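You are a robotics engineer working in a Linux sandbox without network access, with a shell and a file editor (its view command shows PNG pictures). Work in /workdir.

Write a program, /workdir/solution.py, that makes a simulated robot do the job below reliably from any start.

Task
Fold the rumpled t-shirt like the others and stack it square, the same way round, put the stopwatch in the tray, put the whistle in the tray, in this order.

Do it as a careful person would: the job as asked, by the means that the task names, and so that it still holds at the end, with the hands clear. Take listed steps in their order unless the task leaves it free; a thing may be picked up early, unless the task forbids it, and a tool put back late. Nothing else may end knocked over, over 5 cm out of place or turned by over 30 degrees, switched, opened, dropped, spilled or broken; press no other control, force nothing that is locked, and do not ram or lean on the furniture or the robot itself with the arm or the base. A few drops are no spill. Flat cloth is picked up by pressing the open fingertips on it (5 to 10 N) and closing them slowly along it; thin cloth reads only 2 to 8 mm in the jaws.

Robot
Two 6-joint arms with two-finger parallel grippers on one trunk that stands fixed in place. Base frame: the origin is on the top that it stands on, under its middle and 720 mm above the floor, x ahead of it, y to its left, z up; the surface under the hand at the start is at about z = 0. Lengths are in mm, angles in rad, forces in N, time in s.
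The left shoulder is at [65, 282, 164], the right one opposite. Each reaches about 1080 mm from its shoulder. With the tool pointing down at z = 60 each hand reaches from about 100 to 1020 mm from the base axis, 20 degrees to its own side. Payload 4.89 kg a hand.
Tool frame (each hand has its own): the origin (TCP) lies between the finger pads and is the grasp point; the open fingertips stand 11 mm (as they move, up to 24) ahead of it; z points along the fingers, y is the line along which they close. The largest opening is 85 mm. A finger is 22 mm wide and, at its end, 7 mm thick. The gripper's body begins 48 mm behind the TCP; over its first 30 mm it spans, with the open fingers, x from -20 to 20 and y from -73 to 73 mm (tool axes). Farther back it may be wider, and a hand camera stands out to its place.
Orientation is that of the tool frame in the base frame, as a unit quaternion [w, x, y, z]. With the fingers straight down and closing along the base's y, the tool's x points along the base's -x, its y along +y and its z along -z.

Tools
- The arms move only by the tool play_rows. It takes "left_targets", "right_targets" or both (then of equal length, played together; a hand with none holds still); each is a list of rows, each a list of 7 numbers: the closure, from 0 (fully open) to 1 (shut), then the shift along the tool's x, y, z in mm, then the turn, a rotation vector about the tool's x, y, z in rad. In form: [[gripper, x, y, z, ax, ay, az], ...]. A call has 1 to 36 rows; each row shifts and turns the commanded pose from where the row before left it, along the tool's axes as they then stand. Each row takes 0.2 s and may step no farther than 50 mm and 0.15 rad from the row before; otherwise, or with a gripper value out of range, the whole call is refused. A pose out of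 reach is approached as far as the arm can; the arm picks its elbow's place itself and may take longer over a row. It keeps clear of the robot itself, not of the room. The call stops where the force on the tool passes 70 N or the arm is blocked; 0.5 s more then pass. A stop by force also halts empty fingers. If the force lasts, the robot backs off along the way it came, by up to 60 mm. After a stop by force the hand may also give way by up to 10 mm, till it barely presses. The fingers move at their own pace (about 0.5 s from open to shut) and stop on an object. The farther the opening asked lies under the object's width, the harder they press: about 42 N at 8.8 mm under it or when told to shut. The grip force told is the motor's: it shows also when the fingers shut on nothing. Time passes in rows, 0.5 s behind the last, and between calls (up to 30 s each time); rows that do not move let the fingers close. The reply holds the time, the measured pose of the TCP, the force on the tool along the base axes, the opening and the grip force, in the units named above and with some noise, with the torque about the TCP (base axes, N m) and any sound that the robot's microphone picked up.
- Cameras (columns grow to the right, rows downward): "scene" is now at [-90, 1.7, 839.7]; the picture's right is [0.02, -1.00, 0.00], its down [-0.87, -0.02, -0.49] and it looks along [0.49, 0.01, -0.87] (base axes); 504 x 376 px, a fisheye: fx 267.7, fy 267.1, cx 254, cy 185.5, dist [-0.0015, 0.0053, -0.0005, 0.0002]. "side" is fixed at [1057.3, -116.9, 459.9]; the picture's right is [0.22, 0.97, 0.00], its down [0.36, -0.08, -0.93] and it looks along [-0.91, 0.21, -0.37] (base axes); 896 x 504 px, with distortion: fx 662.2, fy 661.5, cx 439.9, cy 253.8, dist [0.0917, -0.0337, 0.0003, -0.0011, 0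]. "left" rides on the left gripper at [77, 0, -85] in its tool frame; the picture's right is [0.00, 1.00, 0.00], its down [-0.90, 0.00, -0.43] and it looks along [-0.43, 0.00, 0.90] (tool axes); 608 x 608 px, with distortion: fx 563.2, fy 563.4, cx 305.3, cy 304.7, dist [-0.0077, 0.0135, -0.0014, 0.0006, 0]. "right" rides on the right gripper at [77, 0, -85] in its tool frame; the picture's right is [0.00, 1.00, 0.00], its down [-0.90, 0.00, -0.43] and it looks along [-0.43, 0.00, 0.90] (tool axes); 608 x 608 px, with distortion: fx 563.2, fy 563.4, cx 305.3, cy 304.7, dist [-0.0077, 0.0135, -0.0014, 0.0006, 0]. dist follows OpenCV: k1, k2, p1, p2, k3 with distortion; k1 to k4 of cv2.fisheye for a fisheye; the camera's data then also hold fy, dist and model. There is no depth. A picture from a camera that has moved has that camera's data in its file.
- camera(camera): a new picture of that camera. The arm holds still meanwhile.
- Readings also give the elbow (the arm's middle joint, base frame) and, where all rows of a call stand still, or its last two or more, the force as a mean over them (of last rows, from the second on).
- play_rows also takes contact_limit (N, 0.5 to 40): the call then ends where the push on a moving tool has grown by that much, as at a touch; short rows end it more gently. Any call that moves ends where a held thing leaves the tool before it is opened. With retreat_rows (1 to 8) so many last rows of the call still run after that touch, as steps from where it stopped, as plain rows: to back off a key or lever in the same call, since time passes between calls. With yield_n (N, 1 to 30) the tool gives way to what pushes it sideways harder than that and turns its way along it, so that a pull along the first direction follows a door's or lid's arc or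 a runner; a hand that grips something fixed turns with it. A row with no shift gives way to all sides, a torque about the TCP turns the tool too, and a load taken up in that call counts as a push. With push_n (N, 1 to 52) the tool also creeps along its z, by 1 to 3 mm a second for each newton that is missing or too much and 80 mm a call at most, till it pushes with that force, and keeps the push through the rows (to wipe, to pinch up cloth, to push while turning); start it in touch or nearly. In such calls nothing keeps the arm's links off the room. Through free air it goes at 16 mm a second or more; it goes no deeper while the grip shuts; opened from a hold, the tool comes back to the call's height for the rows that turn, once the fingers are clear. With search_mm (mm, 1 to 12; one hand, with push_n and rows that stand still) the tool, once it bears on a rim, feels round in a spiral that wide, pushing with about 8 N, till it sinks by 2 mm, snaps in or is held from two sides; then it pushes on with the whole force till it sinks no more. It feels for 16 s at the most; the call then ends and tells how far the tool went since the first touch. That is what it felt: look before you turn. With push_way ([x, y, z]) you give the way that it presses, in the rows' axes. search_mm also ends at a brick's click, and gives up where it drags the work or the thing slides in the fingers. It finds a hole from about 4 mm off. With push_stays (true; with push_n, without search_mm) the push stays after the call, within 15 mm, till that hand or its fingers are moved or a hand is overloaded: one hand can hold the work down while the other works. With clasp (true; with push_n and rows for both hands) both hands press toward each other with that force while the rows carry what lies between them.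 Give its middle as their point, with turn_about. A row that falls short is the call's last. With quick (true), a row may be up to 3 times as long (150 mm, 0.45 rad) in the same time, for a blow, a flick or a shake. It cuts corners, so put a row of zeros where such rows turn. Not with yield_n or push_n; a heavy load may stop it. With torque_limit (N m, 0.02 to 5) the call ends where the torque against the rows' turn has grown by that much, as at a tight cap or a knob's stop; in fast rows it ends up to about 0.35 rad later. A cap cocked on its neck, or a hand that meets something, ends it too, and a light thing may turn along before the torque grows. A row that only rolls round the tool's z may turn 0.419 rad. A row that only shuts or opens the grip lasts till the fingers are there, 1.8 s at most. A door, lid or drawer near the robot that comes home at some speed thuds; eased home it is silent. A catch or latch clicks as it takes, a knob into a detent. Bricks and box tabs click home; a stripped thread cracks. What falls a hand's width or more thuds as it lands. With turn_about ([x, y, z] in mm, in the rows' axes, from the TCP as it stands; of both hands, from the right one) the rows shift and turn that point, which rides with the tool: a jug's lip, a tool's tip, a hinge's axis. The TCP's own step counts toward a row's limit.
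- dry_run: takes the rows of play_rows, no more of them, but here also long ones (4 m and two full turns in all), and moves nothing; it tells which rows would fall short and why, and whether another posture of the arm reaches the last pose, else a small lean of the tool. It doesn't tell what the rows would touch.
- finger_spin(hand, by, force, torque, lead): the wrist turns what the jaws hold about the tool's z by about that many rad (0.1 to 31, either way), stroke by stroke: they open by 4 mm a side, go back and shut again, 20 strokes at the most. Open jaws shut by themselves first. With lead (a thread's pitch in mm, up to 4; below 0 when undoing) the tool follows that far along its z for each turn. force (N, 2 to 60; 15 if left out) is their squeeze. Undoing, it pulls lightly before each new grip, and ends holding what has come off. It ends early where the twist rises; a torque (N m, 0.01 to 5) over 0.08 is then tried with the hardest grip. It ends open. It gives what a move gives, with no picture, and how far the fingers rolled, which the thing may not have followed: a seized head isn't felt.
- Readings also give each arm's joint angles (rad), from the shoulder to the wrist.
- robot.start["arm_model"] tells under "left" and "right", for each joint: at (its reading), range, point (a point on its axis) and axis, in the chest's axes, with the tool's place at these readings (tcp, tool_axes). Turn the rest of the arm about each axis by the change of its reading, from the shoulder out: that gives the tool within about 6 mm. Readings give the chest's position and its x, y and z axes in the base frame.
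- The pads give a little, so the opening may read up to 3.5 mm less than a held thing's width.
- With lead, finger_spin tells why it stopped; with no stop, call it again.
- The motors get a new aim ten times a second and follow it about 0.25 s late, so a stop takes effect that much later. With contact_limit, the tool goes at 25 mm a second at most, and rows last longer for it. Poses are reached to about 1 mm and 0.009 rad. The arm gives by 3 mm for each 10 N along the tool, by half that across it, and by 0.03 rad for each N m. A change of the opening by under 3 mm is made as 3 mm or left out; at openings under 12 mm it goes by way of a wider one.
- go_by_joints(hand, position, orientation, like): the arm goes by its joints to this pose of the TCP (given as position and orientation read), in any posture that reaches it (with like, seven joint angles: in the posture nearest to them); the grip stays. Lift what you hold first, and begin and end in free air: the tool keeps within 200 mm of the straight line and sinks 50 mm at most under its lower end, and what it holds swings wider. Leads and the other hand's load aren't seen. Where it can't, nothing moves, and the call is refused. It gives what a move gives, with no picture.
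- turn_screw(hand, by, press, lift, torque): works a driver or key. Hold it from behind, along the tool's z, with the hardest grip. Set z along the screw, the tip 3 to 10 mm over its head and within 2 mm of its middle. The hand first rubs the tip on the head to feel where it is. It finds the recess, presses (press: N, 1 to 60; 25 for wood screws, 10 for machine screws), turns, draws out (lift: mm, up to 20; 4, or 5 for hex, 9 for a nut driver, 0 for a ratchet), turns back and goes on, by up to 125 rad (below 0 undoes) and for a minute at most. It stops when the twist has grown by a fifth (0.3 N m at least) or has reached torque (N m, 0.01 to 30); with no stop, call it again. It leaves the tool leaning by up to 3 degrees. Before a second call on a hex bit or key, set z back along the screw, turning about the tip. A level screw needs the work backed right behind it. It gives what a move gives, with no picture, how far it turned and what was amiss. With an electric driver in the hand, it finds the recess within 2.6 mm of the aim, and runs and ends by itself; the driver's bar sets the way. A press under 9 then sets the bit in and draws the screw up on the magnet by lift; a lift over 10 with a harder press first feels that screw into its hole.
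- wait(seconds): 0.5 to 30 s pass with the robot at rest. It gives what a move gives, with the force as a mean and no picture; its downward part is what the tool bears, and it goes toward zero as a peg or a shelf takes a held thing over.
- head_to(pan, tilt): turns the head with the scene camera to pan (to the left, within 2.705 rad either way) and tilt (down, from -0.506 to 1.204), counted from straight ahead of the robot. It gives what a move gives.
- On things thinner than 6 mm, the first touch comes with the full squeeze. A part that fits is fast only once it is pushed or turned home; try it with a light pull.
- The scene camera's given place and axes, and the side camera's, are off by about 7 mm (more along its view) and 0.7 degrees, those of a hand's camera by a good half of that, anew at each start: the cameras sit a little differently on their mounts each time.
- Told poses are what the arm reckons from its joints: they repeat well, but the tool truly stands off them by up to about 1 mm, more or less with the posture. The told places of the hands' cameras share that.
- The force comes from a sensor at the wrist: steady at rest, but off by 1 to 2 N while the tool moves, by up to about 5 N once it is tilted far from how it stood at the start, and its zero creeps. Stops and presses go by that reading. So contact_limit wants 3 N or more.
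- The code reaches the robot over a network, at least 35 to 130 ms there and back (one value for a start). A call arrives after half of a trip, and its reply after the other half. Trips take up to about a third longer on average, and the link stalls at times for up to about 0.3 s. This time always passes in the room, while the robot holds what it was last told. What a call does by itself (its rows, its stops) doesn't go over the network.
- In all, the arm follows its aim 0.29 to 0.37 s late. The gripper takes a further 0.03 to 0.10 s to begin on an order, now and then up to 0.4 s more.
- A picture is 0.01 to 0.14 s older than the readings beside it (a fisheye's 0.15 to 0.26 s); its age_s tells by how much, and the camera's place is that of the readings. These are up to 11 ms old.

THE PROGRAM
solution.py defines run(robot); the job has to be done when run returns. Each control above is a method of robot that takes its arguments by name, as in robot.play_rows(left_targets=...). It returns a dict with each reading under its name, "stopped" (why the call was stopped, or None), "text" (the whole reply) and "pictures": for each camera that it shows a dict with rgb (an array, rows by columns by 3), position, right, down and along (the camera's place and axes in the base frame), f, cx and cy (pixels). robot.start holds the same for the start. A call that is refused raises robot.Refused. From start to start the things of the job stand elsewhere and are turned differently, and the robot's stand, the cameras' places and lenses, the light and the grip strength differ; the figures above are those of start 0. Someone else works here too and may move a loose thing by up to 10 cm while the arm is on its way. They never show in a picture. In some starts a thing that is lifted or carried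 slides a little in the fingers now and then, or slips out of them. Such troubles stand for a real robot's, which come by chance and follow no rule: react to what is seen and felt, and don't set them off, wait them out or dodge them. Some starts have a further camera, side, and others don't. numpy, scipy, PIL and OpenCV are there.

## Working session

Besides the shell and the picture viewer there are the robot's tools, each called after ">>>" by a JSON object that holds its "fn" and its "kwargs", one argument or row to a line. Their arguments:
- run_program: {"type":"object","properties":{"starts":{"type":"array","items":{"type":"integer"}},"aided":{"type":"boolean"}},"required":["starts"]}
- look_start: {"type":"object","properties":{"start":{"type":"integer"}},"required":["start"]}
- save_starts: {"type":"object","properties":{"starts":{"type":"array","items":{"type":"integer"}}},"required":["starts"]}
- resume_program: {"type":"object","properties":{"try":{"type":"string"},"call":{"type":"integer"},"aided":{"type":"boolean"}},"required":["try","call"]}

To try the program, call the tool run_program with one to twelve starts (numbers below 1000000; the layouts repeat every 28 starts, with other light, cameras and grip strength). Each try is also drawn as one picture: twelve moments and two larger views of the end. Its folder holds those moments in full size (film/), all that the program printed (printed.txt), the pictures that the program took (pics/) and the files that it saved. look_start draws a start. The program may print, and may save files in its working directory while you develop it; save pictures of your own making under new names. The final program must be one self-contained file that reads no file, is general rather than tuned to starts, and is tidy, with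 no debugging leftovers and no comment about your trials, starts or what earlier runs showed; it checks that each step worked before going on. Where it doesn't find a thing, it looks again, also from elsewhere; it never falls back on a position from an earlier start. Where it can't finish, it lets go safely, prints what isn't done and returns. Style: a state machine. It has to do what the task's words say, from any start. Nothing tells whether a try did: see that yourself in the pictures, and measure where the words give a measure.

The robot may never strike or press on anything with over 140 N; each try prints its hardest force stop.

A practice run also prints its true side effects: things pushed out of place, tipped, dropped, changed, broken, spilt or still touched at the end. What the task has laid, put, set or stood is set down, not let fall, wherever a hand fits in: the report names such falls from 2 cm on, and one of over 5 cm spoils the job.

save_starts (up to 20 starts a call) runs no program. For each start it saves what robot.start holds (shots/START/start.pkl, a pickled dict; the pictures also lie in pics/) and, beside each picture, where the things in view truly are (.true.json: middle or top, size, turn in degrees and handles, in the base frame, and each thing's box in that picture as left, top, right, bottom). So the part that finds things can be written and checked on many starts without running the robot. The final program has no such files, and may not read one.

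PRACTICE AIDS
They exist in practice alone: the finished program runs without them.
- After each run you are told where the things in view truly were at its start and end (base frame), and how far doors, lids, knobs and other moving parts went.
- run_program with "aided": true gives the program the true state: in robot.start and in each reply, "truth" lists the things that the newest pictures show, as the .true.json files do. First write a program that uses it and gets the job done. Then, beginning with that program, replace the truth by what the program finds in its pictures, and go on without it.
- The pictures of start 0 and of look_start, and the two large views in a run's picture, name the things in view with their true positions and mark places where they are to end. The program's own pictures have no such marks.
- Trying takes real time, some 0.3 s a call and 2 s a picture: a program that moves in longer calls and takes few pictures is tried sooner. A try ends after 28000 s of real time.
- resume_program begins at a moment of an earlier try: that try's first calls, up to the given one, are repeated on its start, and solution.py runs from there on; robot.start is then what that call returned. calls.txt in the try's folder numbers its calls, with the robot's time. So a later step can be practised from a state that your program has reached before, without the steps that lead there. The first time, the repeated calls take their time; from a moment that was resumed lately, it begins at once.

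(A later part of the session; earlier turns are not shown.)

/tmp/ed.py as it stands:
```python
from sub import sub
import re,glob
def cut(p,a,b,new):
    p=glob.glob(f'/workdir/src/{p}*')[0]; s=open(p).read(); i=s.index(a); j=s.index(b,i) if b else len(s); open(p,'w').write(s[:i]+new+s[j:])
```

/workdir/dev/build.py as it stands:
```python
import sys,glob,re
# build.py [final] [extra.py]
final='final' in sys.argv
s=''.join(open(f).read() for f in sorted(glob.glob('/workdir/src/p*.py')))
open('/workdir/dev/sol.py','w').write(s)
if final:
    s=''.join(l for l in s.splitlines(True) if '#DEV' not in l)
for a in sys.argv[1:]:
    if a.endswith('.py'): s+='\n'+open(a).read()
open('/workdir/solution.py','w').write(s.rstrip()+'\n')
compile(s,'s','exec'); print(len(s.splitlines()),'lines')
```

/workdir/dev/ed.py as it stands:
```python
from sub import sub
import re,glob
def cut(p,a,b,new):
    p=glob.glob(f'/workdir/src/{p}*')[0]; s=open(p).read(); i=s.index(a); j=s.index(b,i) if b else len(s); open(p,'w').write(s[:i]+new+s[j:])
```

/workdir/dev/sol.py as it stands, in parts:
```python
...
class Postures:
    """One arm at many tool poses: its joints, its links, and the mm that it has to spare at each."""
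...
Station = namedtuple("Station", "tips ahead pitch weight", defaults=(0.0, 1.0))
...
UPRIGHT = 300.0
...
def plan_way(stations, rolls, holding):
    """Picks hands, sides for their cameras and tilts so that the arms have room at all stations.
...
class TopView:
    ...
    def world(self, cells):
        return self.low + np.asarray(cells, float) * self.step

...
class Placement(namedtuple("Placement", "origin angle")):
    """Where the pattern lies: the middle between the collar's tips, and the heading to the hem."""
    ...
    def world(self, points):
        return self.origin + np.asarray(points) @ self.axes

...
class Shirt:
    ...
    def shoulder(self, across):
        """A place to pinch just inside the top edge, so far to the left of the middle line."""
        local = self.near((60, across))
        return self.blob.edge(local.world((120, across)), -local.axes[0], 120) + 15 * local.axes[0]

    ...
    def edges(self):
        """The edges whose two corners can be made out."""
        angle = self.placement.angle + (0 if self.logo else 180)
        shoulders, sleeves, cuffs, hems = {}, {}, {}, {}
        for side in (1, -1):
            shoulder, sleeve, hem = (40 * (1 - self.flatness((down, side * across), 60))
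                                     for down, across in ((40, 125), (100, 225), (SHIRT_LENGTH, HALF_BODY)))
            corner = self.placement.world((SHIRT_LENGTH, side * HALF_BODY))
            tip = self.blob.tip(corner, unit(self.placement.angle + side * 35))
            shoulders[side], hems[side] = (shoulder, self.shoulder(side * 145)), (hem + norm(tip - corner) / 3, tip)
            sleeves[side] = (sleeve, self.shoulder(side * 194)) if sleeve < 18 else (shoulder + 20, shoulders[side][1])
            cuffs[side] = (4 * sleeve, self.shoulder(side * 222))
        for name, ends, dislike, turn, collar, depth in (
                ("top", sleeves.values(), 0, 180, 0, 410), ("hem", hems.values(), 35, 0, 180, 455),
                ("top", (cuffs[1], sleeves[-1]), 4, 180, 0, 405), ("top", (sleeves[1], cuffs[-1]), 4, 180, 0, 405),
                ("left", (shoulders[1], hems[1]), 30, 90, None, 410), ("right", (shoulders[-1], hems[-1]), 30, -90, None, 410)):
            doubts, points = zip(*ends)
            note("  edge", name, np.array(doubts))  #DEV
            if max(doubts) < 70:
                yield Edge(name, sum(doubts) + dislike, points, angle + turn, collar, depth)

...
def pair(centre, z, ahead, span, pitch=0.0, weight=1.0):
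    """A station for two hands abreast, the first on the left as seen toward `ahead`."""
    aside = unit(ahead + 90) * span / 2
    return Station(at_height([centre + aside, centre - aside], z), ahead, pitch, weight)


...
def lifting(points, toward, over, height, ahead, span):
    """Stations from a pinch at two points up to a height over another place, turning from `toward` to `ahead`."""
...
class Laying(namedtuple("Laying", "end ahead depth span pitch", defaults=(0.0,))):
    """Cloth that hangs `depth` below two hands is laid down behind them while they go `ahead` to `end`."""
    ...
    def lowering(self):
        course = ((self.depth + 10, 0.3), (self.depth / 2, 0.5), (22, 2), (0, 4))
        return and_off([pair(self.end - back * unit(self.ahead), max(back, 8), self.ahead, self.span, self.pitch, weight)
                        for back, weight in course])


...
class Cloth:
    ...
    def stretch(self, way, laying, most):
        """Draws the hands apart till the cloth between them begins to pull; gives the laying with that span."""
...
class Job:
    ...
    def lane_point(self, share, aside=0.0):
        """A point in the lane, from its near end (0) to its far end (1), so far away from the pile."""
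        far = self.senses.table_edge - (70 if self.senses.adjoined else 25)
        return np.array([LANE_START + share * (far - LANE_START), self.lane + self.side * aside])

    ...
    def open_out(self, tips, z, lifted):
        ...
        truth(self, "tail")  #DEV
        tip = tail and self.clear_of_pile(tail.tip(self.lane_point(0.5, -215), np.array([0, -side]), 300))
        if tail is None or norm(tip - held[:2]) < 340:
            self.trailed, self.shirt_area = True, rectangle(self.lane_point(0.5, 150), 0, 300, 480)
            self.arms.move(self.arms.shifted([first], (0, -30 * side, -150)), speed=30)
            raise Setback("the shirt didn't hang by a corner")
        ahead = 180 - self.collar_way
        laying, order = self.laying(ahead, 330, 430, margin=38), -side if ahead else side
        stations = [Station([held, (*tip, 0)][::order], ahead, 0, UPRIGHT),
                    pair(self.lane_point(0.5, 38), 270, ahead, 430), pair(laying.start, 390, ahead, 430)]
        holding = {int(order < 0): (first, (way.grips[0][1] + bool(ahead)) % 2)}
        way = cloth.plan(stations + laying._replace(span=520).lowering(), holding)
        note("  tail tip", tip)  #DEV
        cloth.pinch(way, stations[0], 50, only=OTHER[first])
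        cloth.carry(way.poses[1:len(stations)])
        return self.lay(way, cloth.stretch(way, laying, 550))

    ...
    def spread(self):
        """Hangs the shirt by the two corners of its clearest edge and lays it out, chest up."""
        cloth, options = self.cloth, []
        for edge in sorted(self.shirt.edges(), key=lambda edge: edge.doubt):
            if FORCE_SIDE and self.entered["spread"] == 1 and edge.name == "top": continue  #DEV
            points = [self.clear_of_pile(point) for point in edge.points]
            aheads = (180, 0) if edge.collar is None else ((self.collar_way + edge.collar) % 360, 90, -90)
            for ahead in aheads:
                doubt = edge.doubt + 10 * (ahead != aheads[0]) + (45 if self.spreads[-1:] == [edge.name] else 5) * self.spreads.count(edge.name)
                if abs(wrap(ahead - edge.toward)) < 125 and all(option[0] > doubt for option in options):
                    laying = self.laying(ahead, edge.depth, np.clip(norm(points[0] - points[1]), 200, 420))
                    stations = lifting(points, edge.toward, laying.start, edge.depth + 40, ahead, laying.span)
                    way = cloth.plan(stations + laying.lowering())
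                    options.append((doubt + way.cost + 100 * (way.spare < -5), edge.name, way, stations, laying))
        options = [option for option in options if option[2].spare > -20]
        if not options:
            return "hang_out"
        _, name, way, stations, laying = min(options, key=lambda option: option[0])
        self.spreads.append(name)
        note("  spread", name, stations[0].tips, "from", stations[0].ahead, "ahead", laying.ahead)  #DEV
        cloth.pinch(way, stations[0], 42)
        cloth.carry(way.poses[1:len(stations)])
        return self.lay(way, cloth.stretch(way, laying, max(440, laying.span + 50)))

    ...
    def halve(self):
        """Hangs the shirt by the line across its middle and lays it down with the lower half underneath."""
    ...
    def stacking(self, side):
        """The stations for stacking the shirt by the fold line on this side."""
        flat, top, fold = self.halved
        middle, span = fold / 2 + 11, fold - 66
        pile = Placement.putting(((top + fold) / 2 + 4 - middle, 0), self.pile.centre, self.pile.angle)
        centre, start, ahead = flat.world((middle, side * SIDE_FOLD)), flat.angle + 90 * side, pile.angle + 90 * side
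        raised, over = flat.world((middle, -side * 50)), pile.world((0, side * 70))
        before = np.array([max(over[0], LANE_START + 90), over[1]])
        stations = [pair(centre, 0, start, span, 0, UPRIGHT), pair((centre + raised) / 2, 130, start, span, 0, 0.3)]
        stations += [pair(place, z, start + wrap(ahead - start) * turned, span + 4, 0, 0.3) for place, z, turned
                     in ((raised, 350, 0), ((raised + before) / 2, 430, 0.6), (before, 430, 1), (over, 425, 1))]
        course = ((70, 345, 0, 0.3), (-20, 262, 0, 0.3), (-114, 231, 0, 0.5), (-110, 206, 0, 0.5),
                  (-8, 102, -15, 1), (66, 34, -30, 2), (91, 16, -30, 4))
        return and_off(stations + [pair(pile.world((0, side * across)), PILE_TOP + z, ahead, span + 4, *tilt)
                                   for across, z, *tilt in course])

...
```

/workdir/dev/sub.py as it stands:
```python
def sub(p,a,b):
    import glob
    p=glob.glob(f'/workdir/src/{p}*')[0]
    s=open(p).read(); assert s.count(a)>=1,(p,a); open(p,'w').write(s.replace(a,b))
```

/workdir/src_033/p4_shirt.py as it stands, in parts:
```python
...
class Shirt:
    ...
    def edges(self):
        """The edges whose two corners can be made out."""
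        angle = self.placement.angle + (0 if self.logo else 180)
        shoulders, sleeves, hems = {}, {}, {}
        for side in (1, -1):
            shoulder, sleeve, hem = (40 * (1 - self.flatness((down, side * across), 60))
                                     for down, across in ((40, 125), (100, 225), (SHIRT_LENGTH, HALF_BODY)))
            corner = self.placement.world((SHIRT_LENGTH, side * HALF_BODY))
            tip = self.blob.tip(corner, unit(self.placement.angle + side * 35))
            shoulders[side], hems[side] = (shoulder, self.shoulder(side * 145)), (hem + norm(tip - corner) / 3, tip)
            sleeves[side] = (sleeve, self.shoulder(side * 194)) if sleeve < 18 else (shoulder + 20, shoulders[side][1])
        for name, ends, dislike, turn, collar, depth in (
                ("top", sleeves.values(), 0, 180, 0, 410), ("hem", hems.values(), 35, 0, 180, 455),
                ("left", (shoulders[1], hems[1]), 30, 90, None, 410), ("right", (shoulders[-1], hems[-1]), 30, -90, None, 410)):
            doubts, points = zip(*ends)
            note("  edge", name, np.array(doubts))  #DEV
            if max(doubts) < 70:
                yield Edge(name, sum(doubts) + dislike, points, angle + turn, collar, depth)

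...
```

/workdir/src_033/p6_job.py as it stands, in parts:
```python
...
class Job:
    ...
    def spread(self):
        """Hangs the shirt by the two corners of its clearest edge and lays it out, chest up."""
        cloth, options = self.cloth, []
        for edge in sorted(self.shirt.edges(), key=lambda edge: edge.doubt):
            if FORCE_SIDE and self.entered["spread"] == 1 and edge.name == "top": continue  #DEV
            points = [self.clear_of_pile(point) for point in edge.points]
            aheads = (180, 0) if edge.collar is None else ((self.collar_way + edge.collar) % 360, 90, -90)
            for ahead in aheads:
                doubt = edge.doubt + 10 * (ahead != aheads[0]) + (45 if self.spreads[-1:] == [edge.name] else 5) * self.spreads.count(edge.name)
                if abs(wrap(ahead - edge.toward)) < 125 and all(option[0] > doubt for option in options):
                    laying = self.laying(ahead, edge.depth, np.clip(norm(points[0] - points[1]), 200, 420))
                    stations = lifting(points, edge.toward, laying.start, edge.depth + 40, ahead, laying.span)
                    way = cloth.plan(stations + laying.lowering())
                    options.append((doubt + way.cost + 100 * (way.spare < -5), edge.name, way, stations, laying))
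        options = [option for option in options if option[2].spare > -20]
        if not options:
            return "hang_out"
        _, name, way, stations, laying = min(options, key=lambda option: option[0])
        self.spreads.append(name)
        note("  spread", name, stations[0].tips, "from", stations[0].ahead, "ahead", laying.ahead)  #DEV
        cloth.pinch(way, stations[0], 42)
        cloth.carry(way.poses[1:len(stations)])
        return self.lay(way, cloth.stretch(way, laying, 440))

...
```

View /workdir/v/a.png

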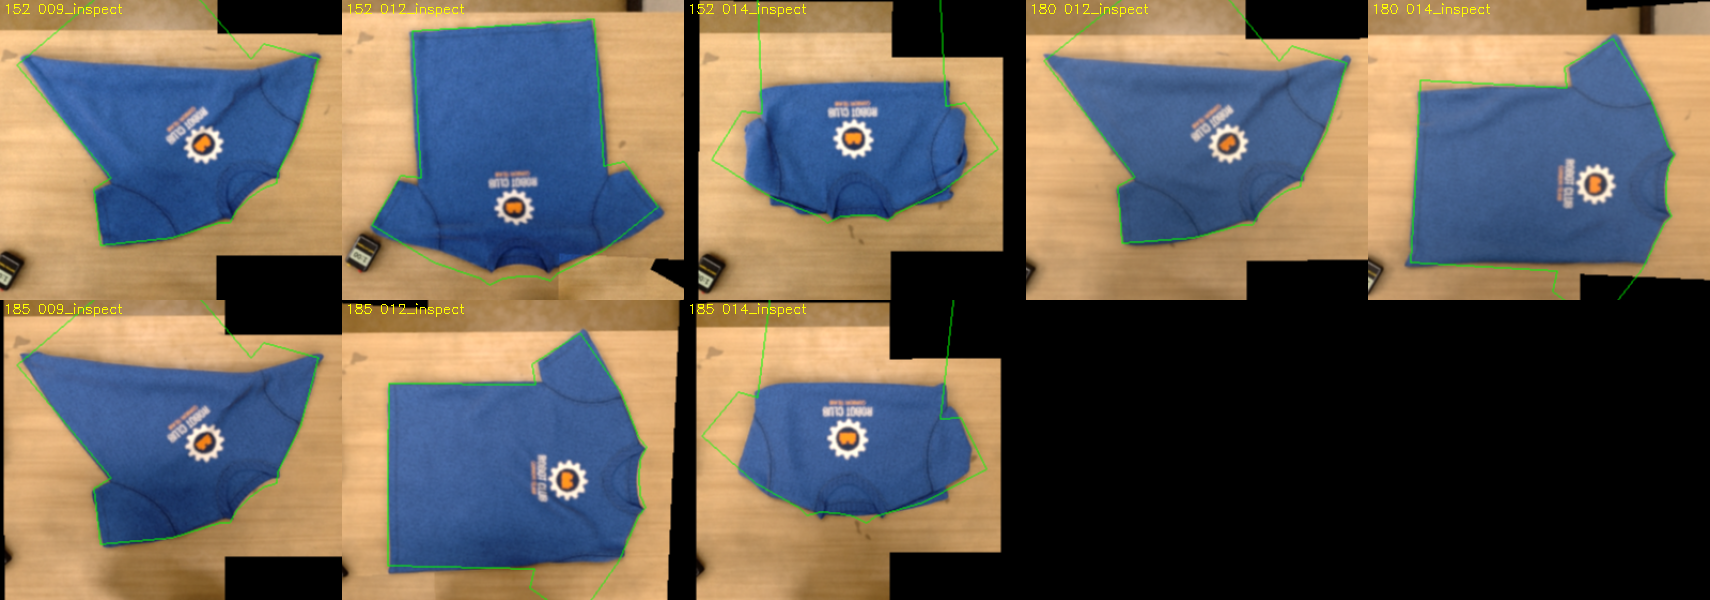

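```bash
cd /workdir; cat > dev/hv.py <<'E'
import sys,glob,re,cv2,numpy as np
ims=[]
for d in sorted(sum((glob.glob(f'runs/{r}_*') for r in sys.argv[1].split(',')),[])):
    log=open(d+'/log.txt').read()
    if 'STATE stack' not in log: continue
    n=int(re.findall(r'picture (\d+)',log[:log.rindex('STATE stack')])[-1])
    im=cv2.imread(glob.glob(d+f'/d{n:03d}*')[0])[55:225,20:300].copy()
    z=re.findall(r'T end.*?\]\] \[.*?\] (\S+)',log); lane=re.search(r'lane (\S+)',log).group(1)
    g=re.findall(r"STATE halve.*\n  plan (.*?) spare",log)[-1]
    cv2.putText(im,f"{d.split('start')[1]} z{z[-1][:2] if z else ''} L{float(lane):.0f} "+re.sub(r"[^lr01]","",g),(3,14),0,0.5,(0,0,0),1)
    ims.append(im)
while len(ims)%6: ims.append(ims[0]*0)
cv2.imwrite('v/a.png',np.vstack([np.hstack(ims[i:i+6]) for i in range(0,len(ims),6)]))
E
python3 dev/hv.py 034,035,036
```

```text
(no output)
```

View /workdir/v/a.png

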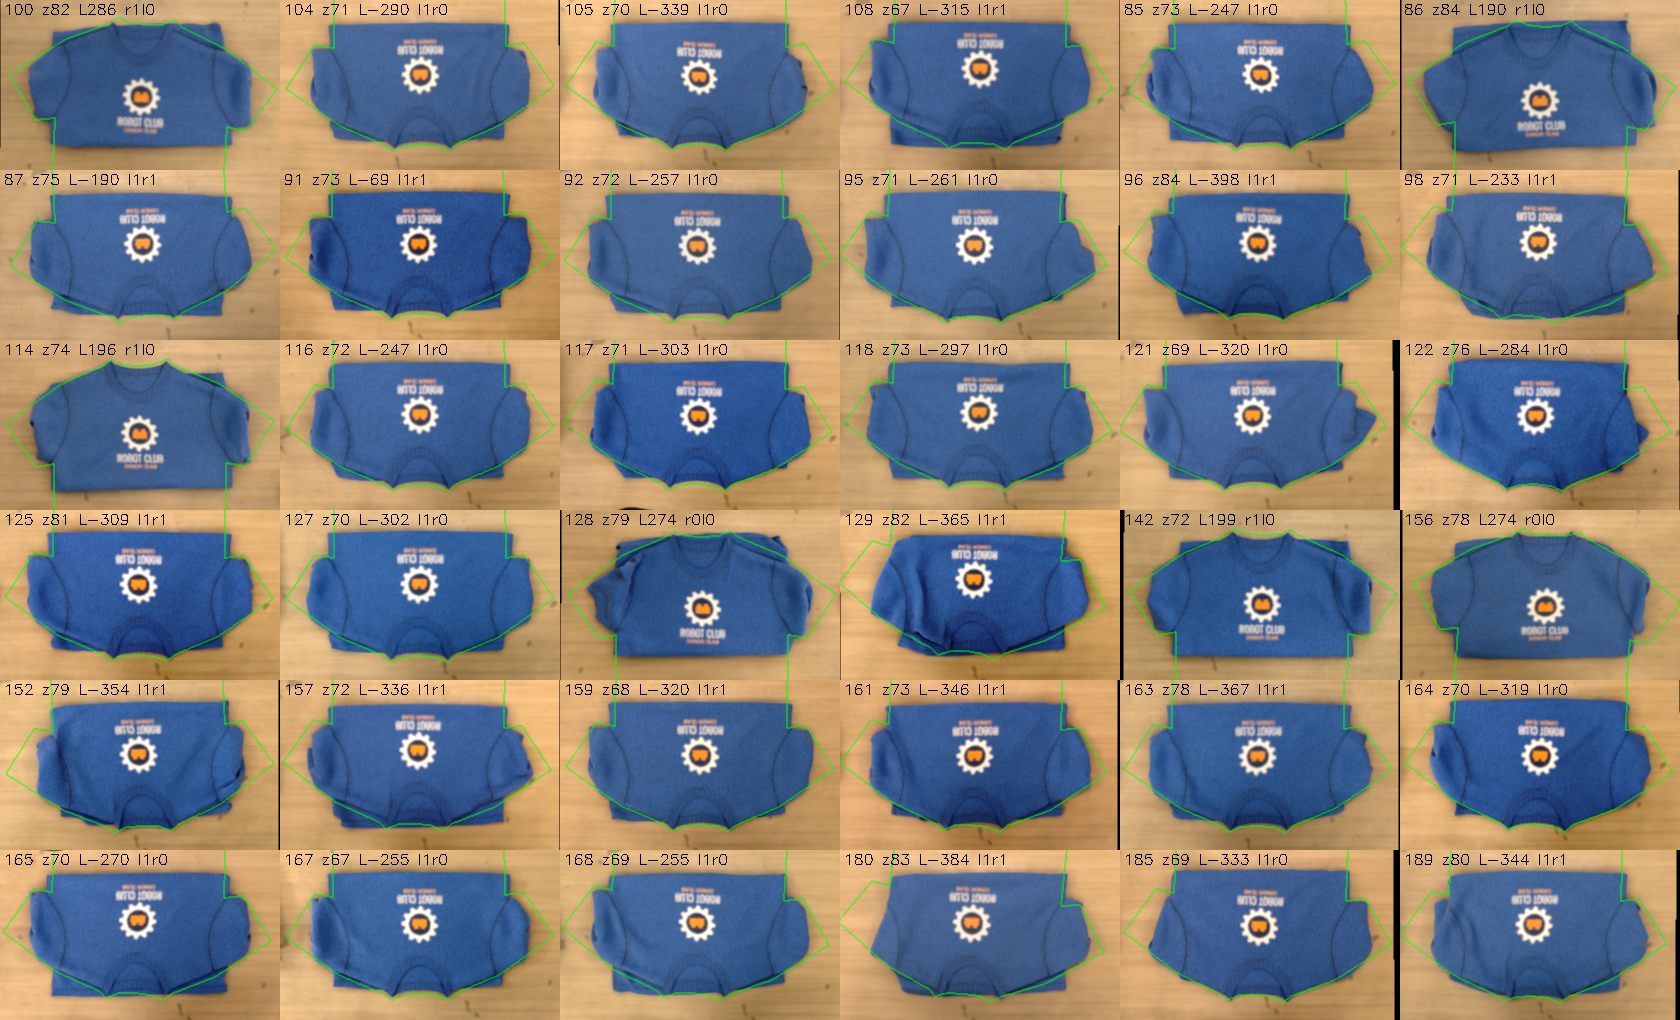

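```bash
cd /workdir; grep -h "  lane" runs/03[456]*/log.txt | awk '{printf "%d/%d/%d ",$2,$4,$6}'; echo; cat > dev/turn.py <<'E'
import sys,os; sys.path.insert(0,'/workdir/dev')
from sol import *
os.chdir('/tmp/f')
rolls={'left':0,'right':0}
for lane,edge,ts in ((-70,700,510),(-190,690,690),(-290,680,690),(-335,665,800),(-385,695,780)):
    Postures.wall=-1,ts+85
    print(lane,end=': ')
    for turn,fwd,out in ((0,0,38),(0,35,20),(6,28,30),(10,30,38),(10,45,30),(15,40,38),(20,40,38)):
        end=np.array([edge-63+fwd,lane-out]); ahead=-turn
        L=Laying(end,ahead,330,430); mid=np.array([(275+edge-25)/2,lane-38])
        st=[Station([(mid[0],lane+115,0),(mid[0],max(lane-325,90-ts),170)],0,0,UPRIGHT),pair(mid,270,ahead,430),pair(L.start,390,ahead,430)]
        w=plan_way(st+L._replace(span=550).lowering(),rolls,{1:('right',1)})
        res=[]
        for d in ((0,0),(-18,-10)):
            P=Placement(end+d,ahead); pts=P.world([(-305,45),(-65,-238)])
            L2=Laying(np.array([275.,lane]),180,410,372)
            w2=plan_way(lifting(pts,ahead+221,L2.start,450,180,372)+L2.lowering(),rolls,{})
            res.append(round(w2.spare))
        print((turn,fwd,out),f'{w.spare:.0f}/{w.cost:.0f}',res,end=' | ')
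    print()
E
python3 dev/turn.py
```

```text
286/660/803 -290/696/694 -339/687/802 -315/708/817 -247/681/823 190/615/740 -190/699/688 -69/687/499 -257/696/703 -260/684/781 -398/684/787 -233/702/706 196/597/746 -247/693/796 -302/714/799 -297/687/820 -320/714/796 -283/684/796 -309/690/790 -302/684/814 274/645/794 -365/690/796 199/603/761 274/642/791 -354/687/766 -336/702/787 -320/696/766 -345/663/772 -366/702/820 -318/660/790 -270/687/775 -254/684/796 -255/696/793 -384/687/808 -332/660/787 -343/687/778 
-70: (0, 0, 38) 55/1 [20, 20] | (0, 35, 20) 56/1 [20, 20] | (6, 28, 30) 56/1 [20, 20] | (10, 30, 38) 54/1 [20, 20] | (10, 45, 30) 56/1 [20, 20] | (15, 40, 38) 56/1 [20, 20] | (20, 40, 38) 49/1 [20, 20] | 
-190: (0, 0, 38) 25/1 [18, 18] | (0, 35, 20) 52/1 [18, 18] | (6, 28, 30) 21/1 [18, 18] | (10, 30, 38) 59/1 [18, 18] | (10, 45, 30) 35/1 [18, 18] | (15, 40, 38) 38/1 [18, 18] | (20, 40, 38) 40/1 [18, 18] | 
-290: (0, 0, 38) 18/1 [19, 9] | (0, 35, 20) 67/0 [19, 18] | (6, 28, 30) 37/0 [19, 19] | (10, 30, 38) 22/0 [19, 19] | (10, 45, 30) 27/0 [19, 19] | (15, 40, 38) 22/1 [19, 19] | (20, 40, 38) 20/1 [18, 19] | 
-335: (0, 0, 38) 26/2 [-6, -13] | (0, 35, 20) 29/0 [12, -5] | (6, 28, 30) 47/0 [13, 11] | (10, 30, 38) 47/0 [22, 20] | (10, 45, 30) 48/0 [22, 22] | (15, 40, 38) 26/0 [22, 22] | (20, 40, 38) 34/1 [22, 22] | 
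-385: (0, 0, 38) 20/2 [-13, -29] | (0, 35, 20) 36/0 [1, -2] | (6, 28, 30) 28/0 [19, 2] | (10, 30, 38) 30/1 [19, 4] | (10, 45, 30) 24/1 [19, 18] | (15, 40, 38) 21/1 [22, 22] | (20, 40, 38) 22/3 [22, 22] | 
```

```bash
cd /workdir; PYTHONPATH=dev:$PYTHONPATH python3 - <<'E'
from ed import *
sub('p4','shoulders, sleeves, cuffs, hems = {}, {}, {}, {}','shoulders, sleeves, hems = {}, {}, {}')
sub('p4','''            cuffs[side] = (4 * sleeve, self.shoulder(side * 222))
''','')
sub('p4','''                ("top", (cuffs[1], sleeves[-1]), 4, 180, 0, 405), ("top", (sleeves[1], cuffs[-1]), 4, 180, 0, 405),
''','')
sub('p6','cloth.stretch(way, laying, max(440, laying.span + 50))','cloth.stretch(way, laying, 440)')
sub('p6','''        stations = [Station([held, (*tip, 0)][::order], ahead, 0, UPRIGHT),
                    pair(self.lane_point(0.5, 38), 270, ahead, 430), pair(laying.start, 390, ahead, 430)]
''','''        if ahead == 0 and not self.senses.adjoined:
            # In a lane that is far out, the shirt is laid askew so that both arms have room at its top edge.
            skew = np.clip((side * self.lane - 220) / 8, 0, 15)
            laying = laying._replace(end=laying.end + (2.4 * skew, 0), ahead=side * skew)
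        stations = [Station([held, (*tip, 0)][::order], ahead, 0, UPRIGHT),
                    pair(self.lane_point(0.5, 38), 270, ahead, 430), pair(laying.start, 390, laying.ahead, 430)]
''')
sub('p6','(top + fold) / 2 + 4 - middle','(top + fold) / 2 + 6 - middle')
E
python3 dev/build.py; for d in runs/03[456]*; do echo -n "${d#*start}:$(grep STACK $d/log.txt | tail -1 | awk '{print $NF}') "; done; echo; sed -n '/STATE pick_up/,$p' runs/036_start152/log.txt | grep -B16 -A12 "SETBACK" | cut -c1-190
```

```text
1709 lines
100:0.01 104:0.0 105:0.0 108:0.0 85:0.0 86:0.01 87:0.0 91:0.0 92:0.0 95:0.0 96:0.01 98:0.01 114:0.0 116:0.0 117:0.0 118:0.0 121:0.0 122:0.02 125:0.01 127:0.0 128:0.01 129:0.03 142:0.0 156:0.01 152:0.02 157:0.0 159:0.0 161:0.0 163:0.0 164:0.0 165:0.01 167:0.01 168:0.01 180:0.01 185:0.0 189:0.01 
  rows 8 t 222.7 | l [536.0, 382.0, 256.0] [0.2, -0.4, -0.1] 84.8 | r [537.0, -381.0, 257.0] [-0.3, 0.6, 0.1] 58.8
  picture 28 scene
  rows 4 t 224.7 | l [426.0, 395.0, 129.0] [0.4, -1.2, 1.3] 84.8 | r [538.0, -380.0, 257.0] [0.2, 0.8, 0.7] 58.8
  picture 29 left
  found whistle [388.05, 375.95] 53.43 47.67 22.92
STATE pick_up 224.7
  move 5.77 ('left', 0, -24) Grip(angle=100, width=22, least=3, dislike=0) [268.64, 372.93, 32.71]
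  rows 15 t 232.0 | l [358.0, 322.0, 146.0] [1.0, 0.1, -1.6] 84.8 | r [538.0, -380.0, 257.0] [0.0, 0.7, 0.8] 58.8
  picture 30 left
  seen [393.11, 373.72] 53.72 46.96 22.92 [[399.0, 381.0, 9.0, 39.0]]
  rows 2 t 233.5 | l [378.0, 349.0, 74.0] [0.9, -0.2, -1.0] 84.8 | r [538.0, -380.0, 257.0] [-0.2, 0.6, 0.8] 58.8
  picture 31 left
  seen [391.93, 372.88] 53.96 47.67 22.92 [[399.0, 381.0, 9.0, 39.0]]
  rows 2 t 234.9 | l [380.0, 355.0, 56.0] [0.6, -0.1, -1.1] 46.0
  rows 1 t 236.8 | l [385.0, 366.0, 28.0] [0.9, -0.1, -0.9] 46.0
  rows 2 t 238.3 | l [385.0, 366.0, 28.0] [0.8, -0.2, -0.8] 0.0
SETBACK the whistle isn't well in the hand
  rows 6 t 240.2 | l [368.0, 329.0, 120.0] [0.7, 0.2, -1.5] 20.0
STATE look_over 240.2
  rows 4 t 242.0 | l [217.0, 310.0, 210.0] [0.7, -0.1, -1.3] 85.2 | r [538.0, -380.0, 257.0] [-0.1, 0.6, 0.5] 58.8
  picture 32 left
  found tray [237.99, 333.73] 75.79 160.77 116.3
  inside [-27.7, 1.92]
  rows 5 t 244.5 | l [386.0, 333.0, 128.0] [0.5, -0.7, -0.8] 85.2 | r [538.0, -380.0, 257.0] [-0.5, 0.5, 0.4] 58.8
  picture 33 left
  rows 2 t 246.2 | l [337.0, 261.0, 128.0] [1.0, -0.3, -0.8] 85.2 | r [538.0, -380.0, 257.0] [-0.6, 0.7, 0.4] 58.8
  picture 34 left
  found whistle [339.03, 294.28] 49.91 46.82 22.59
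STATE pick_up 246.2
```

>>> {"fn": "run_program", "kwargs": {
  "starts": [208,213,217,219,236,241,247,205,215,220,200,222],
  "aided": true
}}

```text
start 208: the program ran to its end; ended at 244 s after 115 calls; force stops 0; side effects: none; picture: runs/037_start208/film.png
truly, at the start (base frame, mm): rumpled team t-shirt middle [354.0, -302.0, 26.0], its own corners (two of the hem, then the upper outer ends) [[409.0, -279.0, 6.0], [383.0, -326.0, 2.0], [345.0, -269.0, 1.0], [355.0, -448.0, 7.0]], the middle of its top edge [314.0, -340.0, 2.0], 20% lying open; stopwatch middle [235.0, -83.0, 10.0], turned 60.0 degrees; match tray top [235.0, 335.0, 4.0], turned 76.0 degrees; whistle middle [399.0, 381.0, 9.0], turned 39.0 degrees; folded team t-shirt middle [504.0, 125.0, 31.0], turned 98.0 degrees; folded team t-shirt middle [492.0, 114.0, 10.0], turned 96.0 degrees; tray middle [235.0, 335.0, 15.0], turned 76.0 degrees
truly, at the end (base frame, mm): rumpled team t-shirt middle [505.0, 138.0, 53.0], its own corners (two of the hem, then the upper outer ends) [[383.0, 125.0, 42.0], [375.0, 199.0, 30.0], [507.0, 120.0, 50.0], [481.0, 161.0, 42.0]], the middle of its top edge [394.0, 101.0, 61.0], 28% lying open; stopwatch middle [226.0, 303.0, 14.0], turned 166.0 degrees; match tray top [235.0, 335.0, 4.0], turned 76.0 degrees; whistle middle [249.0, 382.0, 13.0], turned 137.0 degrees; folded team t-shirt middle [504.0, 125.0, 31.0], turned 98.0 degrees; folded team t-shirt middle [492.0, 114.0, 10.0], turned 96.0 degrees; tray middle [235.0, 335.0, 15.0], turned 76.0 degrees

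start 213: the program ran to its end; ended at 253 s after 116 calls; force stops 0; side effects: none; picture: runs/037_start213/film.png
truly, at the start (base frame, mm): rumpled team t-shirt middle [432.0, -275.0, 26.0], its own corners (two of the hem, then the upper outer ends) [[492.0, -272.0, 6.0], [451.0, -307.0, 2.0], [435.0, -240.0, 1.0], [383.0, -412.0, 7.0]], the middle of its top edge [381.0, -297.0, 2.0], 20% lying open; stopwatch middle [245.0, -32.0, 10.0], turned -50.0 degrees; match tray top [211.0, 249.0, 4.0], turned -159.0 degrees; whistle middle [385.0, 265.0, 9.0], turned -175.0 degrees; folded team t-shirt middle [488.0, 81.0, 31.0], turned 98.0 degrees; folded team t-shirt middle [477.0, 70.0, 10.0], turned 95.0 degrees; tray middle [211.0, 249.0, 15.0], turned -159.0 degrees
truly, at the end (base frame, mm): rumpled team t-shirt middle [499.0, 90.0, 52.0], its own corners (two of the hem, then the upper outer ends) [[370.0, 28.0, 34.0], [371.0, 114.0, 44.0], [481.0, 56.0, 50.0], [491.0, 135.0, 42.0]], the middle of its top edge [398.0, 58.0, 48.0], 30% lying open; stopwatch middle [230.0, 257.0, 14.0], turned 111.0 degrees; match tray top [211.0, 249.0, 4.0], turned -159.0 degrees; whistle middle [172.0, 237.0, 13.0], turned 108.0 degrees; folded team t-shirt middle [488.0, 81.0, 31.0], turned 98.0 degrees; folded team t-shirt middle [477.0, 70.0, 10.0], turned 95.0 degrees; tray middle [211.0, 249.0, 15.0], turned -159.0 degrees

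start 217: the program ran to its end; ended at 241 s after 114 calls; force stops 0; side effects: none; picture: runs/037_start217/film.png
truly, at the start (base frame, mm): rumpled team t-shirt middle [399.0, -196.0, 26.0], its own corners (two of the hem, then the upper outer ends) [[453.0, -171.0, 6.0], [429.0, -219.0, 2.0], [388.0, -163.0, 1.0], [407.0, -342.0, 7.0]], the middle of its top edge [361.0, -236.0, 2.0], 20% lying open; stopwatch middle [119.0, 62.0, 10.0], turned 70.0 degrees; match tray top [208.0, 227.0, 4.0], turned 4.0 degrees; whistle middle [340.0, 378.0, 9.0], turned -169.0 degrees; folded team t-shirt middle [499.0, 71.0, 31.0], turned 99.0 degrees; folded team t-shirt middle [488.0, 59.0, 10.0], turned 96.0 degrees
truly, at the end (base frame, mm): rumpled team t-shirt middle [499.0, 74.0, 53.0], its own corners (two of the hem, then the upper outer ends) [[392.0, 27.0, 43.0], [373.0, 113.0, 42.0], [488.0, 48.0, 60.0], [457.0, 111.0, 42.0]], the middle of its top edge [379.0, 55.0, 47.0], 29% lying open; stopwatch middle [234.0, 232.0, 14.0], turned 92.0 degrees; match tray top [208.0, 227.0, 4.0], turned 4.0 degrees; whistle middle [172.0, 223.0, 13.0], turned 85.0 degrees; folded team t-shirt middle [499.0, 71.0, 31.0], turned 99.0 degrees; folded team t-shirt middle [488.0, 59.0, 10.0], turned 96.0 degrees; tray middle [208.0, 227.0, 15.0], turned 4.0 degrees

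start 219: the program ran to its end; ended at 258 s after 117 calls; force stops 0; side effects: none; picture: runs/037_start219/film.png
truly, at the start (base frame, mm): rumpled team t-shirt middle [384.0, -223.0, 26.0], its own corners (two of the hem, then the upper outer ends) [[444.0, -215.0, 6.0], [406.0, -254.0, 2.0], [384.0, -188.0, 1.0], [348.0, -365.0, 7.0]], the middle of its top edge [336.0, -250.0, 2.0], 20% lying open; stopwatch middle [239.0, 52.0, 10.0], turned -110.0 degrees; match tray top [214.0, 295.0, 4.0], turned -121.0 degrees; whistle middle [417.0, 308.0, 9.0], turned 25.0 degrees; folded team t-shirt middle [497.0, 53.0, 31.0], turned 109.0 degrees; folded team t-shirt middle [488.0, 41.0, 10.0], turned 107.0 degrees
truly, at the end (base frame, mm): rumpled team t-shirt middle [504.0, 59.0, 53.0], its own corners (two of the hem, then the upper outer ends) [[402.0, 17.0, 43.0], [392.0, 46.0, 43.0], [505.0, 21.0, 54.0], [480.0, 92.0, 42.0]], the middle of its top edge [388.0, 14.0, 50.0], 28% lying open; stopwatch middle [229.0, 317.0, 14.0], turned -31.0 degrees; match tray top [214.0, 295.0, 4.0], turned -121.0 degrees; whistle middle [199.0, 258.0, 13.0], turned 122.0 degrees; folded team t-shirt middle [497.0, 53.0, 31.0], turned 109.0 degrees; folded team t-shirt middle [488.0, 41.0, 10.0], turned 107.0 degrees; tray middle [214.0, 295.0, 15.0], turned -121.0 degrees

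start 236: the program ran to its end; ended at 233 s after 113 calls; force stops 0; side effects: none; picture: runs/037_start236/film.png
truly, at the start (base frame, mm): rumpled team t-shirt middle [354.0, -302.0, 26.0], its own corners (two of the hem, then the upper outer ends) [[409.0, -279.0, 6.0], [383.0, -326.0, 2.0], [345.0, -269.0, 1.0], [355.0, -448.0, 7.0]], the middle of its top edge [314.0, -340.0, 2.0], 20% lying open; stopwatch middle [235.0, -83.0, 10.0], turned 60.0 degrees; match tray top [235.0, 335.0, 4.0], turned 76.0 degrees; whistle middle [399.0, 381.0, 9.0], turned 39.0 degrees; folded team t-shirt middle [504.0, 125.0, 31.0], turned 98.0 degrees; folded team t-shirt middle [492.0, 114.0, 10.0], turned 96.0 degrees
truly, at the end (base frame, mm): rumpled team t-shirt middle [505.0, 132.0, 52.0], its own corners (two of the hem, then the upper outer ends) [[383.0, 101.0, 37.0], [373.0, 168.0, 38.0], [513.0, 105.0, 53.0], [472.0, 166.0, 42.0]], the middle of its top edge [394.0, 104.0, 52.0], 28% lying open; stopwatch middle [218.0, 303.0, 14.0], turned 76.0 degrees; match tray top [235.0, 334.0, 4.0], turned 76.0 degrees; whistle middle [238.0, 364.0, 13.0], turned 140.0 degrees; folded team t-shirt middle [504.0, 125.0, 31.0], turned 98.0 degrees; folded team t-shirt middle [492.0, 114.0, 10.0], turned 96.0 degrees; tray middle [235.0, 334.0, 15.0], turned 76.0 degrees

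start 241: the program ran to its end; ended at 279 s after 130 calls; force stops 0; side effects: none; picture: runs/037_start241/film.png
truly, at the start (base frame, mm): rumpled team t-shirt middle [432.0, -275.0, 26.0], its own corners (two of the hem, then the upper outer ends) [[492.0, -272.0, 6.0], [451.0, -307.0, 2.0], [435.0, -240.0, 1.0], [383.0, -412.0, 7.0]], the middle of its top edge [381.0, -297.0, 2.0], 20% lying open; stopwatch middle [245.0, -32.0, 10.0], turned -50.0 degrees; match tray top [211.0, 249.0, 4.0], turned -159.0 degrees; whistle middle [385.0, 265.0, 9.0], turned -175.0 degrees; folded team t-shirt middle [488.0, 81.0, 31.0], turned 98.0 degrees; folded team t-shirt middle [477.0, 70.0, 10.0], turned 95.0 degrees
truly, at the end (base frame, mm): rumpled team t-shirt middle [483.0, 90.0, 53.0], its own corners (two of the hem, then the upper outer ends) [[368.0, 60.0, 44.0], [370.0, 111.0, 43.0], [464.0, 70.0, 59.0], [475.0, 120.0, 42.0]], the middle of its top edge [357.0, 69.0, 52.0], 29% lying open; stopwatch middle [243.0, 269.0, 14.0], turned -68.0 degrees; match tray top [211.0, 249.0, 4.0], turned -159.0 degrees; whistle middle [181.0, 233.0, 13.0], turned 104.0 degrees; folded team t-shirt middle [488.0, 81.0, 31.0], turned 98.0 degrees; folded team t-shirt middle [477.0, 70.0, 10.0], turned 95.0 degrees; tray middle [211.0, 249.0, 15.0], turned -159.0 degrees
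Setback in set_down: stopped in row 5 (left hand): the held thing left the tool; the commanded pose is now the measured one

start 247: the program ran to its end; ended at 250 s after 116 calls; force stops 0; side effects: none; picture: runs/037_start247/film.png
truly, at the start (base frame, mm): rumpled team t-shirt middle [384.0, -223.0, 26.0], its own corners (two of the hem, then the upper outer ends) [[444.0, -215.0, 6.0], [406.0, -254.0, 2.0], [384.0, -188.0, 1.0], [348.0, -365.0, 7.0]], the middle of its top edge [336.0, -250.0, 2.0], 20% lying open; stopwatch middle [239.0, 52.0, 10.0], turned -110.0 degrees; match tray top [214.0, 295.0, 4.0], turned -121.0 degrees; whistle middle [417.0, 308.0, 9.0], turned 25.0 degrees; folded team t-shirt middle [497.0, 53.0, 31.0], turned 109.0 degrees; folded team t-shirt middle [488.0, 41.0, 10.0], turned 107.0 degrees; tray middle [214.0, 295.0, 15.0], turned -121.0 degrees
truly, at the end (base frame, mm): rumpled team t-shirt middle [499.0, 64.0, 53.0], its own corners (two of the hem, then the upper outer ends) [[401.0, 10.0, 43.0], [376.0, 66.0, 43.0], [485.0, 26.0, 54.0], [466.0, 91.0, 42.0]], the middle of its top edge [389.0, 13.0, 49.0], 28% lying open; stopwatch middle [232.0, 325.0, 14.0], turned -32.0 degrees; match tray top [214.0, 295.0, 4.0], turned -121.0 degrees; whistle middle [196.0, 260.0, 13.0], turned 125.0 degrees; folded team t-shirt middle [497.0, 53.0, 31.0], turned 109.0 degrees; folded team t-shirt middle [488.0, 41.0, 10.0], turned 107.0 degrees; tray middle [214.0, 295.0, 15.0], turned -121.0 degrees

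start 205: the program ran to its end; ended at 251 s after 115 calls; force stops 0; side effects: none; picture: runs/037_start205/film.png
truly, at the start (base frame, mm): rumpled team t-shirt middle [301.0, -282.0, 26.0], its own corners (two of the hem, then the upper outer ends) [[353.0, -252.0, 6.0], [333.0, -302.0, 2.0], [287.0, -250.0, 1.0], [321.0, -426.0, 7.0]], the middle of its top edge [266.0, -325.0, 2.0], 21% lying open; stopwatch middle [194.0, 0.0, 10.0], turned 68.0 degrees; match tray top [202.0, 258.0, 4.0], turned -33.0 degrees; whistle middle [346.0, 315.0, 9.0], turned -71.0 degrees; folded team t-shirt middle [495.0, 110.0, 31.0], turned 76.0 degrees; folded team t-shirt middle [485.0, 112.0, 10.0], turned 74.0 degrees
truly, at the end (base frame, mm): rumpled team t-shirt middle [508.0, 105.0, 53.0], its own corners (two of the hem, then the upper outer ends) [[377.0, 93.0, 52.0], [405.0, 147.0, 43.0], [493.0, 68.0, 42.0], [481.0, 122.0, 51.0]], the middle of its top edge [393.0, 139.0, 50.0], 29% lying open; stopwatch middle [223.0, 237.0, 14.0], turned 57.0 degrees; match tray top [202.0, 258.0, 4.0], turned -33.0 degrees; whistle middle [160.0, 265.0, 13.0], turned -97.0 degrees; folded team t-shirt middle [495.0, 110.0, 31.0], turned 77.0 degrees; folded team t-shirt middle [485.0, 112.0, 10.0], turned 74.0 degrees; tray middle [202.0, 258.0, 15.0], turned -33.0 degrees

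start 215: the program ran to its end; ended at 234 s after 116 calls; force stops 0; side effects: none; picture: runs/037_start215/film.png
truly, at the start (base frame, mm): rumpled team t-shirt middle [290.0, -205.0, 26.0], its own corners (two of the hem, then the upper outer ends) [[331.0, -163.0, 6.0], [325.0, -216.0, 2.0], [268.0, -178.0, 1.0], [347.0, -340.0, 7.0]], the middle of its top edge [267.0, -256.0, 2.0], 20% lying open; stopwatch middle [300.0, 15.0, 10.0], turned -154.0 degrees; match tray top [246.0, 290.0, 4.0], turned 88.0 degrees; whistle middle [298.0, 425.0, 9.0], turned -4.0 degrees; folded team t-shirt middle [518.0, 241.0, 31.0], turned 89.0 degrees; folded team t-shirt middle [509.0, 239.0, 10.0], turned 87.0 degrees; tray middle [246.0, 290.0, 15.0], turned 88.0 degrees
truly, at the end (base frame, mm): rumpled team t-shirt middle [532.0, 235.0, 52.0], its own corners (two of the hem, then the upper outer ends) [[425.0, 218.0, 44.0], [427.0, 269.0, 43.0], [519.0, 202.0, 42.0], [495.0, 245.0, 59.0]], the middle of its top edge [405.0, 241.0, 43.0], 30% lying open; stopwatch middle [248.0, 260.0, 14.0], turned 178.0 degrees; match tray top [246.0, 290.0, 4.0], turned 88.0 degrees; whistle middle [253.0, 329.0, 13.0], turned -55.0 degrees; folded team t-shirt middle [518.0, 241.0, 31.0], turned 89.0 degrees; folded team t-shirt middle [509.0, 239.0, 10.0], turned 87.0 degrees; tray middle [246.0, 290.0, 15.0], turned 88.0 degrees

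start 220: the program ran to its end; ended at 248 s after 122 calls; force stops 0; side effects: none; picture: runs/037_start220/film.png
truly, at the start (base frame, mm): rumpled team t-shirt middle [366.0, -316.0, 26.0], its own corners (two of the hem, then the upper outer ends) [[418.0, -287.0, 6.0], [396.0, -337.0, 2.0], [353.0, -283.0, 1.0], [381.0, -461.0, 7.0]], the middle of its top edge [329.0, -357.0, 2.0], 20% lying open; stopwatch middle [118.0, 60.0, 10.0], turned -130.0 degrees; match tray top [227.0, 273.0, 4.0], turned -87.0 degrees; whistle middle [420.0, 301.0, 9.0], turned 107.0 degrees; folded team t-shirt middle [480.0, 95.0, 31.0], turned 100.0 degrees; folded team t-shirt middle [468.0, 82.0, 10.0], turned 97.0 degrees
truly, at the end (base frame, mm): rumpled team t-shirt middle [483.0, 98.0, 53.0], its own corners (two of the hem, then the upper outer ends) [[368.0, 49.0, 42.0], [368.0, 109.0, 43.0], [483.0, 66.0, 50.0], [452.0, 124.0, 42.0]], the middle of its top edge [367.0, 76.0, 49.0], 28% lying open; stopwatch middle [225.0, 241.0, 14.0], turned -177.0 degrees; match tray top [227.0, 273.0, 4.0], turned -87.0 degrees; whistle middle [240.0, 314.0, 13.0], turned 85.0 degrees; folded team t-shirt middle [480.0, 95.0, 31.0], turned 100.0 degrees; folded team t-shirt middle [468.0, 82.0, 10.0], turned 97.0 degrees; tray middle [227.0, 273.0, 15.0], turned -87.0 degrees

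start 200: the program ran to its end; ended at 241 s after 116 calls; force stops 0; side effects: none; picture: runs/037_start200/film.png
truly, at the start (base frame, mm): rumpled team t-shirt middle [399.0, -212.0, 26.0], its own corners (two of the hem, then the upper outer ends) [[441.0, -169.0, 6.0], [435.0, -222.0, 2.0], [377.0, -185.0, 1.0], [458.0, -345.0, 7.0]], the middle of its top edge [378.0, -263.0, 2.0], 20% lying open; stopwatch middle [76.0, -72.0, 10.0], turned -165.0 degrees; match tray top [197.0, 176.0, 4.0], turned -1.0 degrees; whistle middle [231.0, 317.0, 9.0], turned 79.0 degrees; folded team t-shirt middle [475.0, 177.0, 31.0], turned 106.0 degrees; folded team t-shirt middle [465.0, 164.0, 10.0], turned 104.0 degrees
truly, at the end (base frame, mm): rumpled team t-shirt middle [477.0, 172.0, 53.0], its own corners (two of the hem, then the upper outer ends) [[386.0, 119.0, 43.0], [378.0, 174.0, 43.0], [481.0, 143.0, 42.0], [434.0, 171.0, 59.0]], the middle of its top edge [355.0, 149.0, 37.0], 29% lying open; stopwatch middle [228.0, 177.0, 14.0], turned -91.0 degrees; match tray top [197.0, 176.0, 4.0], turned -1.0 degrees; whistle middle [161.0, 191.0, 13.0], turned 65.0 degrees; folded team t-shirt middle [475.0, 177.0, 31.0], turned 106.0 degrees; folded team t-shirt middle [465.0, 164.0, 10.0], turned 104.0 degrees; tray middle [197.0, 176.0, 15.0], turned -1.0 degrees

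start 222: the program ran to its end; ended at 237 s after 113 calls; force stops 0; side effects: none; picture: runs/037_start222/film.png
truly, at the start (base frame, mm): rumpled team t-shirt middle [308.0, -240.0, 26.0], its own corners (two of the hem, then the upper outer ends) [[366.0, -227.0, 6.0], [332.0, -269.0, 2.0], [304.0, -206.0, 1.0], [283.0, -384.0, 7.0]], the middle of its top edge [262.0, -271.0, 2.0], 20% lying open; stopwatch middle [206.0, -65.0, 10.0], turned 98.0 degrees; match tray top [209.0, 219.0, 4.0], turned 126.0 degrees; whistle middle [340.0, 362.0, 9.0], turned 105.0 degrees; folded team t-shirt middle [501.0, 176.0, 31.0], turned 85.0 degrees; folded team t-shirt middle [492.0, 178.0, 10.0], turned 82.0 degrees; tray middle [209.0, 219.0, 15.0], turned 126.0 degrees
truly, at the end (base frame, mm): rumpled team t-shirt middle [503.0, 181.0, 53.0], its own corners (two of the hem, then the upper outer ends) [[409.0, 184.0, 43.0], [393.0, 243.0, 46.0], [486.0, 169.0, 51.0], [479.0, 227.0, 42.0]], the middle of its top edge [376.0, 179.0, 41.0], 29% lying open; stopwatch middle [223.0, 194.0, 14.0], turned 36.0 degrees; match tray top [209.0, 219.0, 4.0], turned 126.0 degrees; whistle middle [195.0, 265.0, 13.0], turned 100.0 degrees; folded team t-shirt middle [501.0, 176.0, 31.0], turned 85.0 degrees; folded team t-shirt middle [492.0, 178.0, 10.0], turned 82.0 degrees; tray middle [209.0, 219.0, 15.0], turned 126.0 degrees
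```

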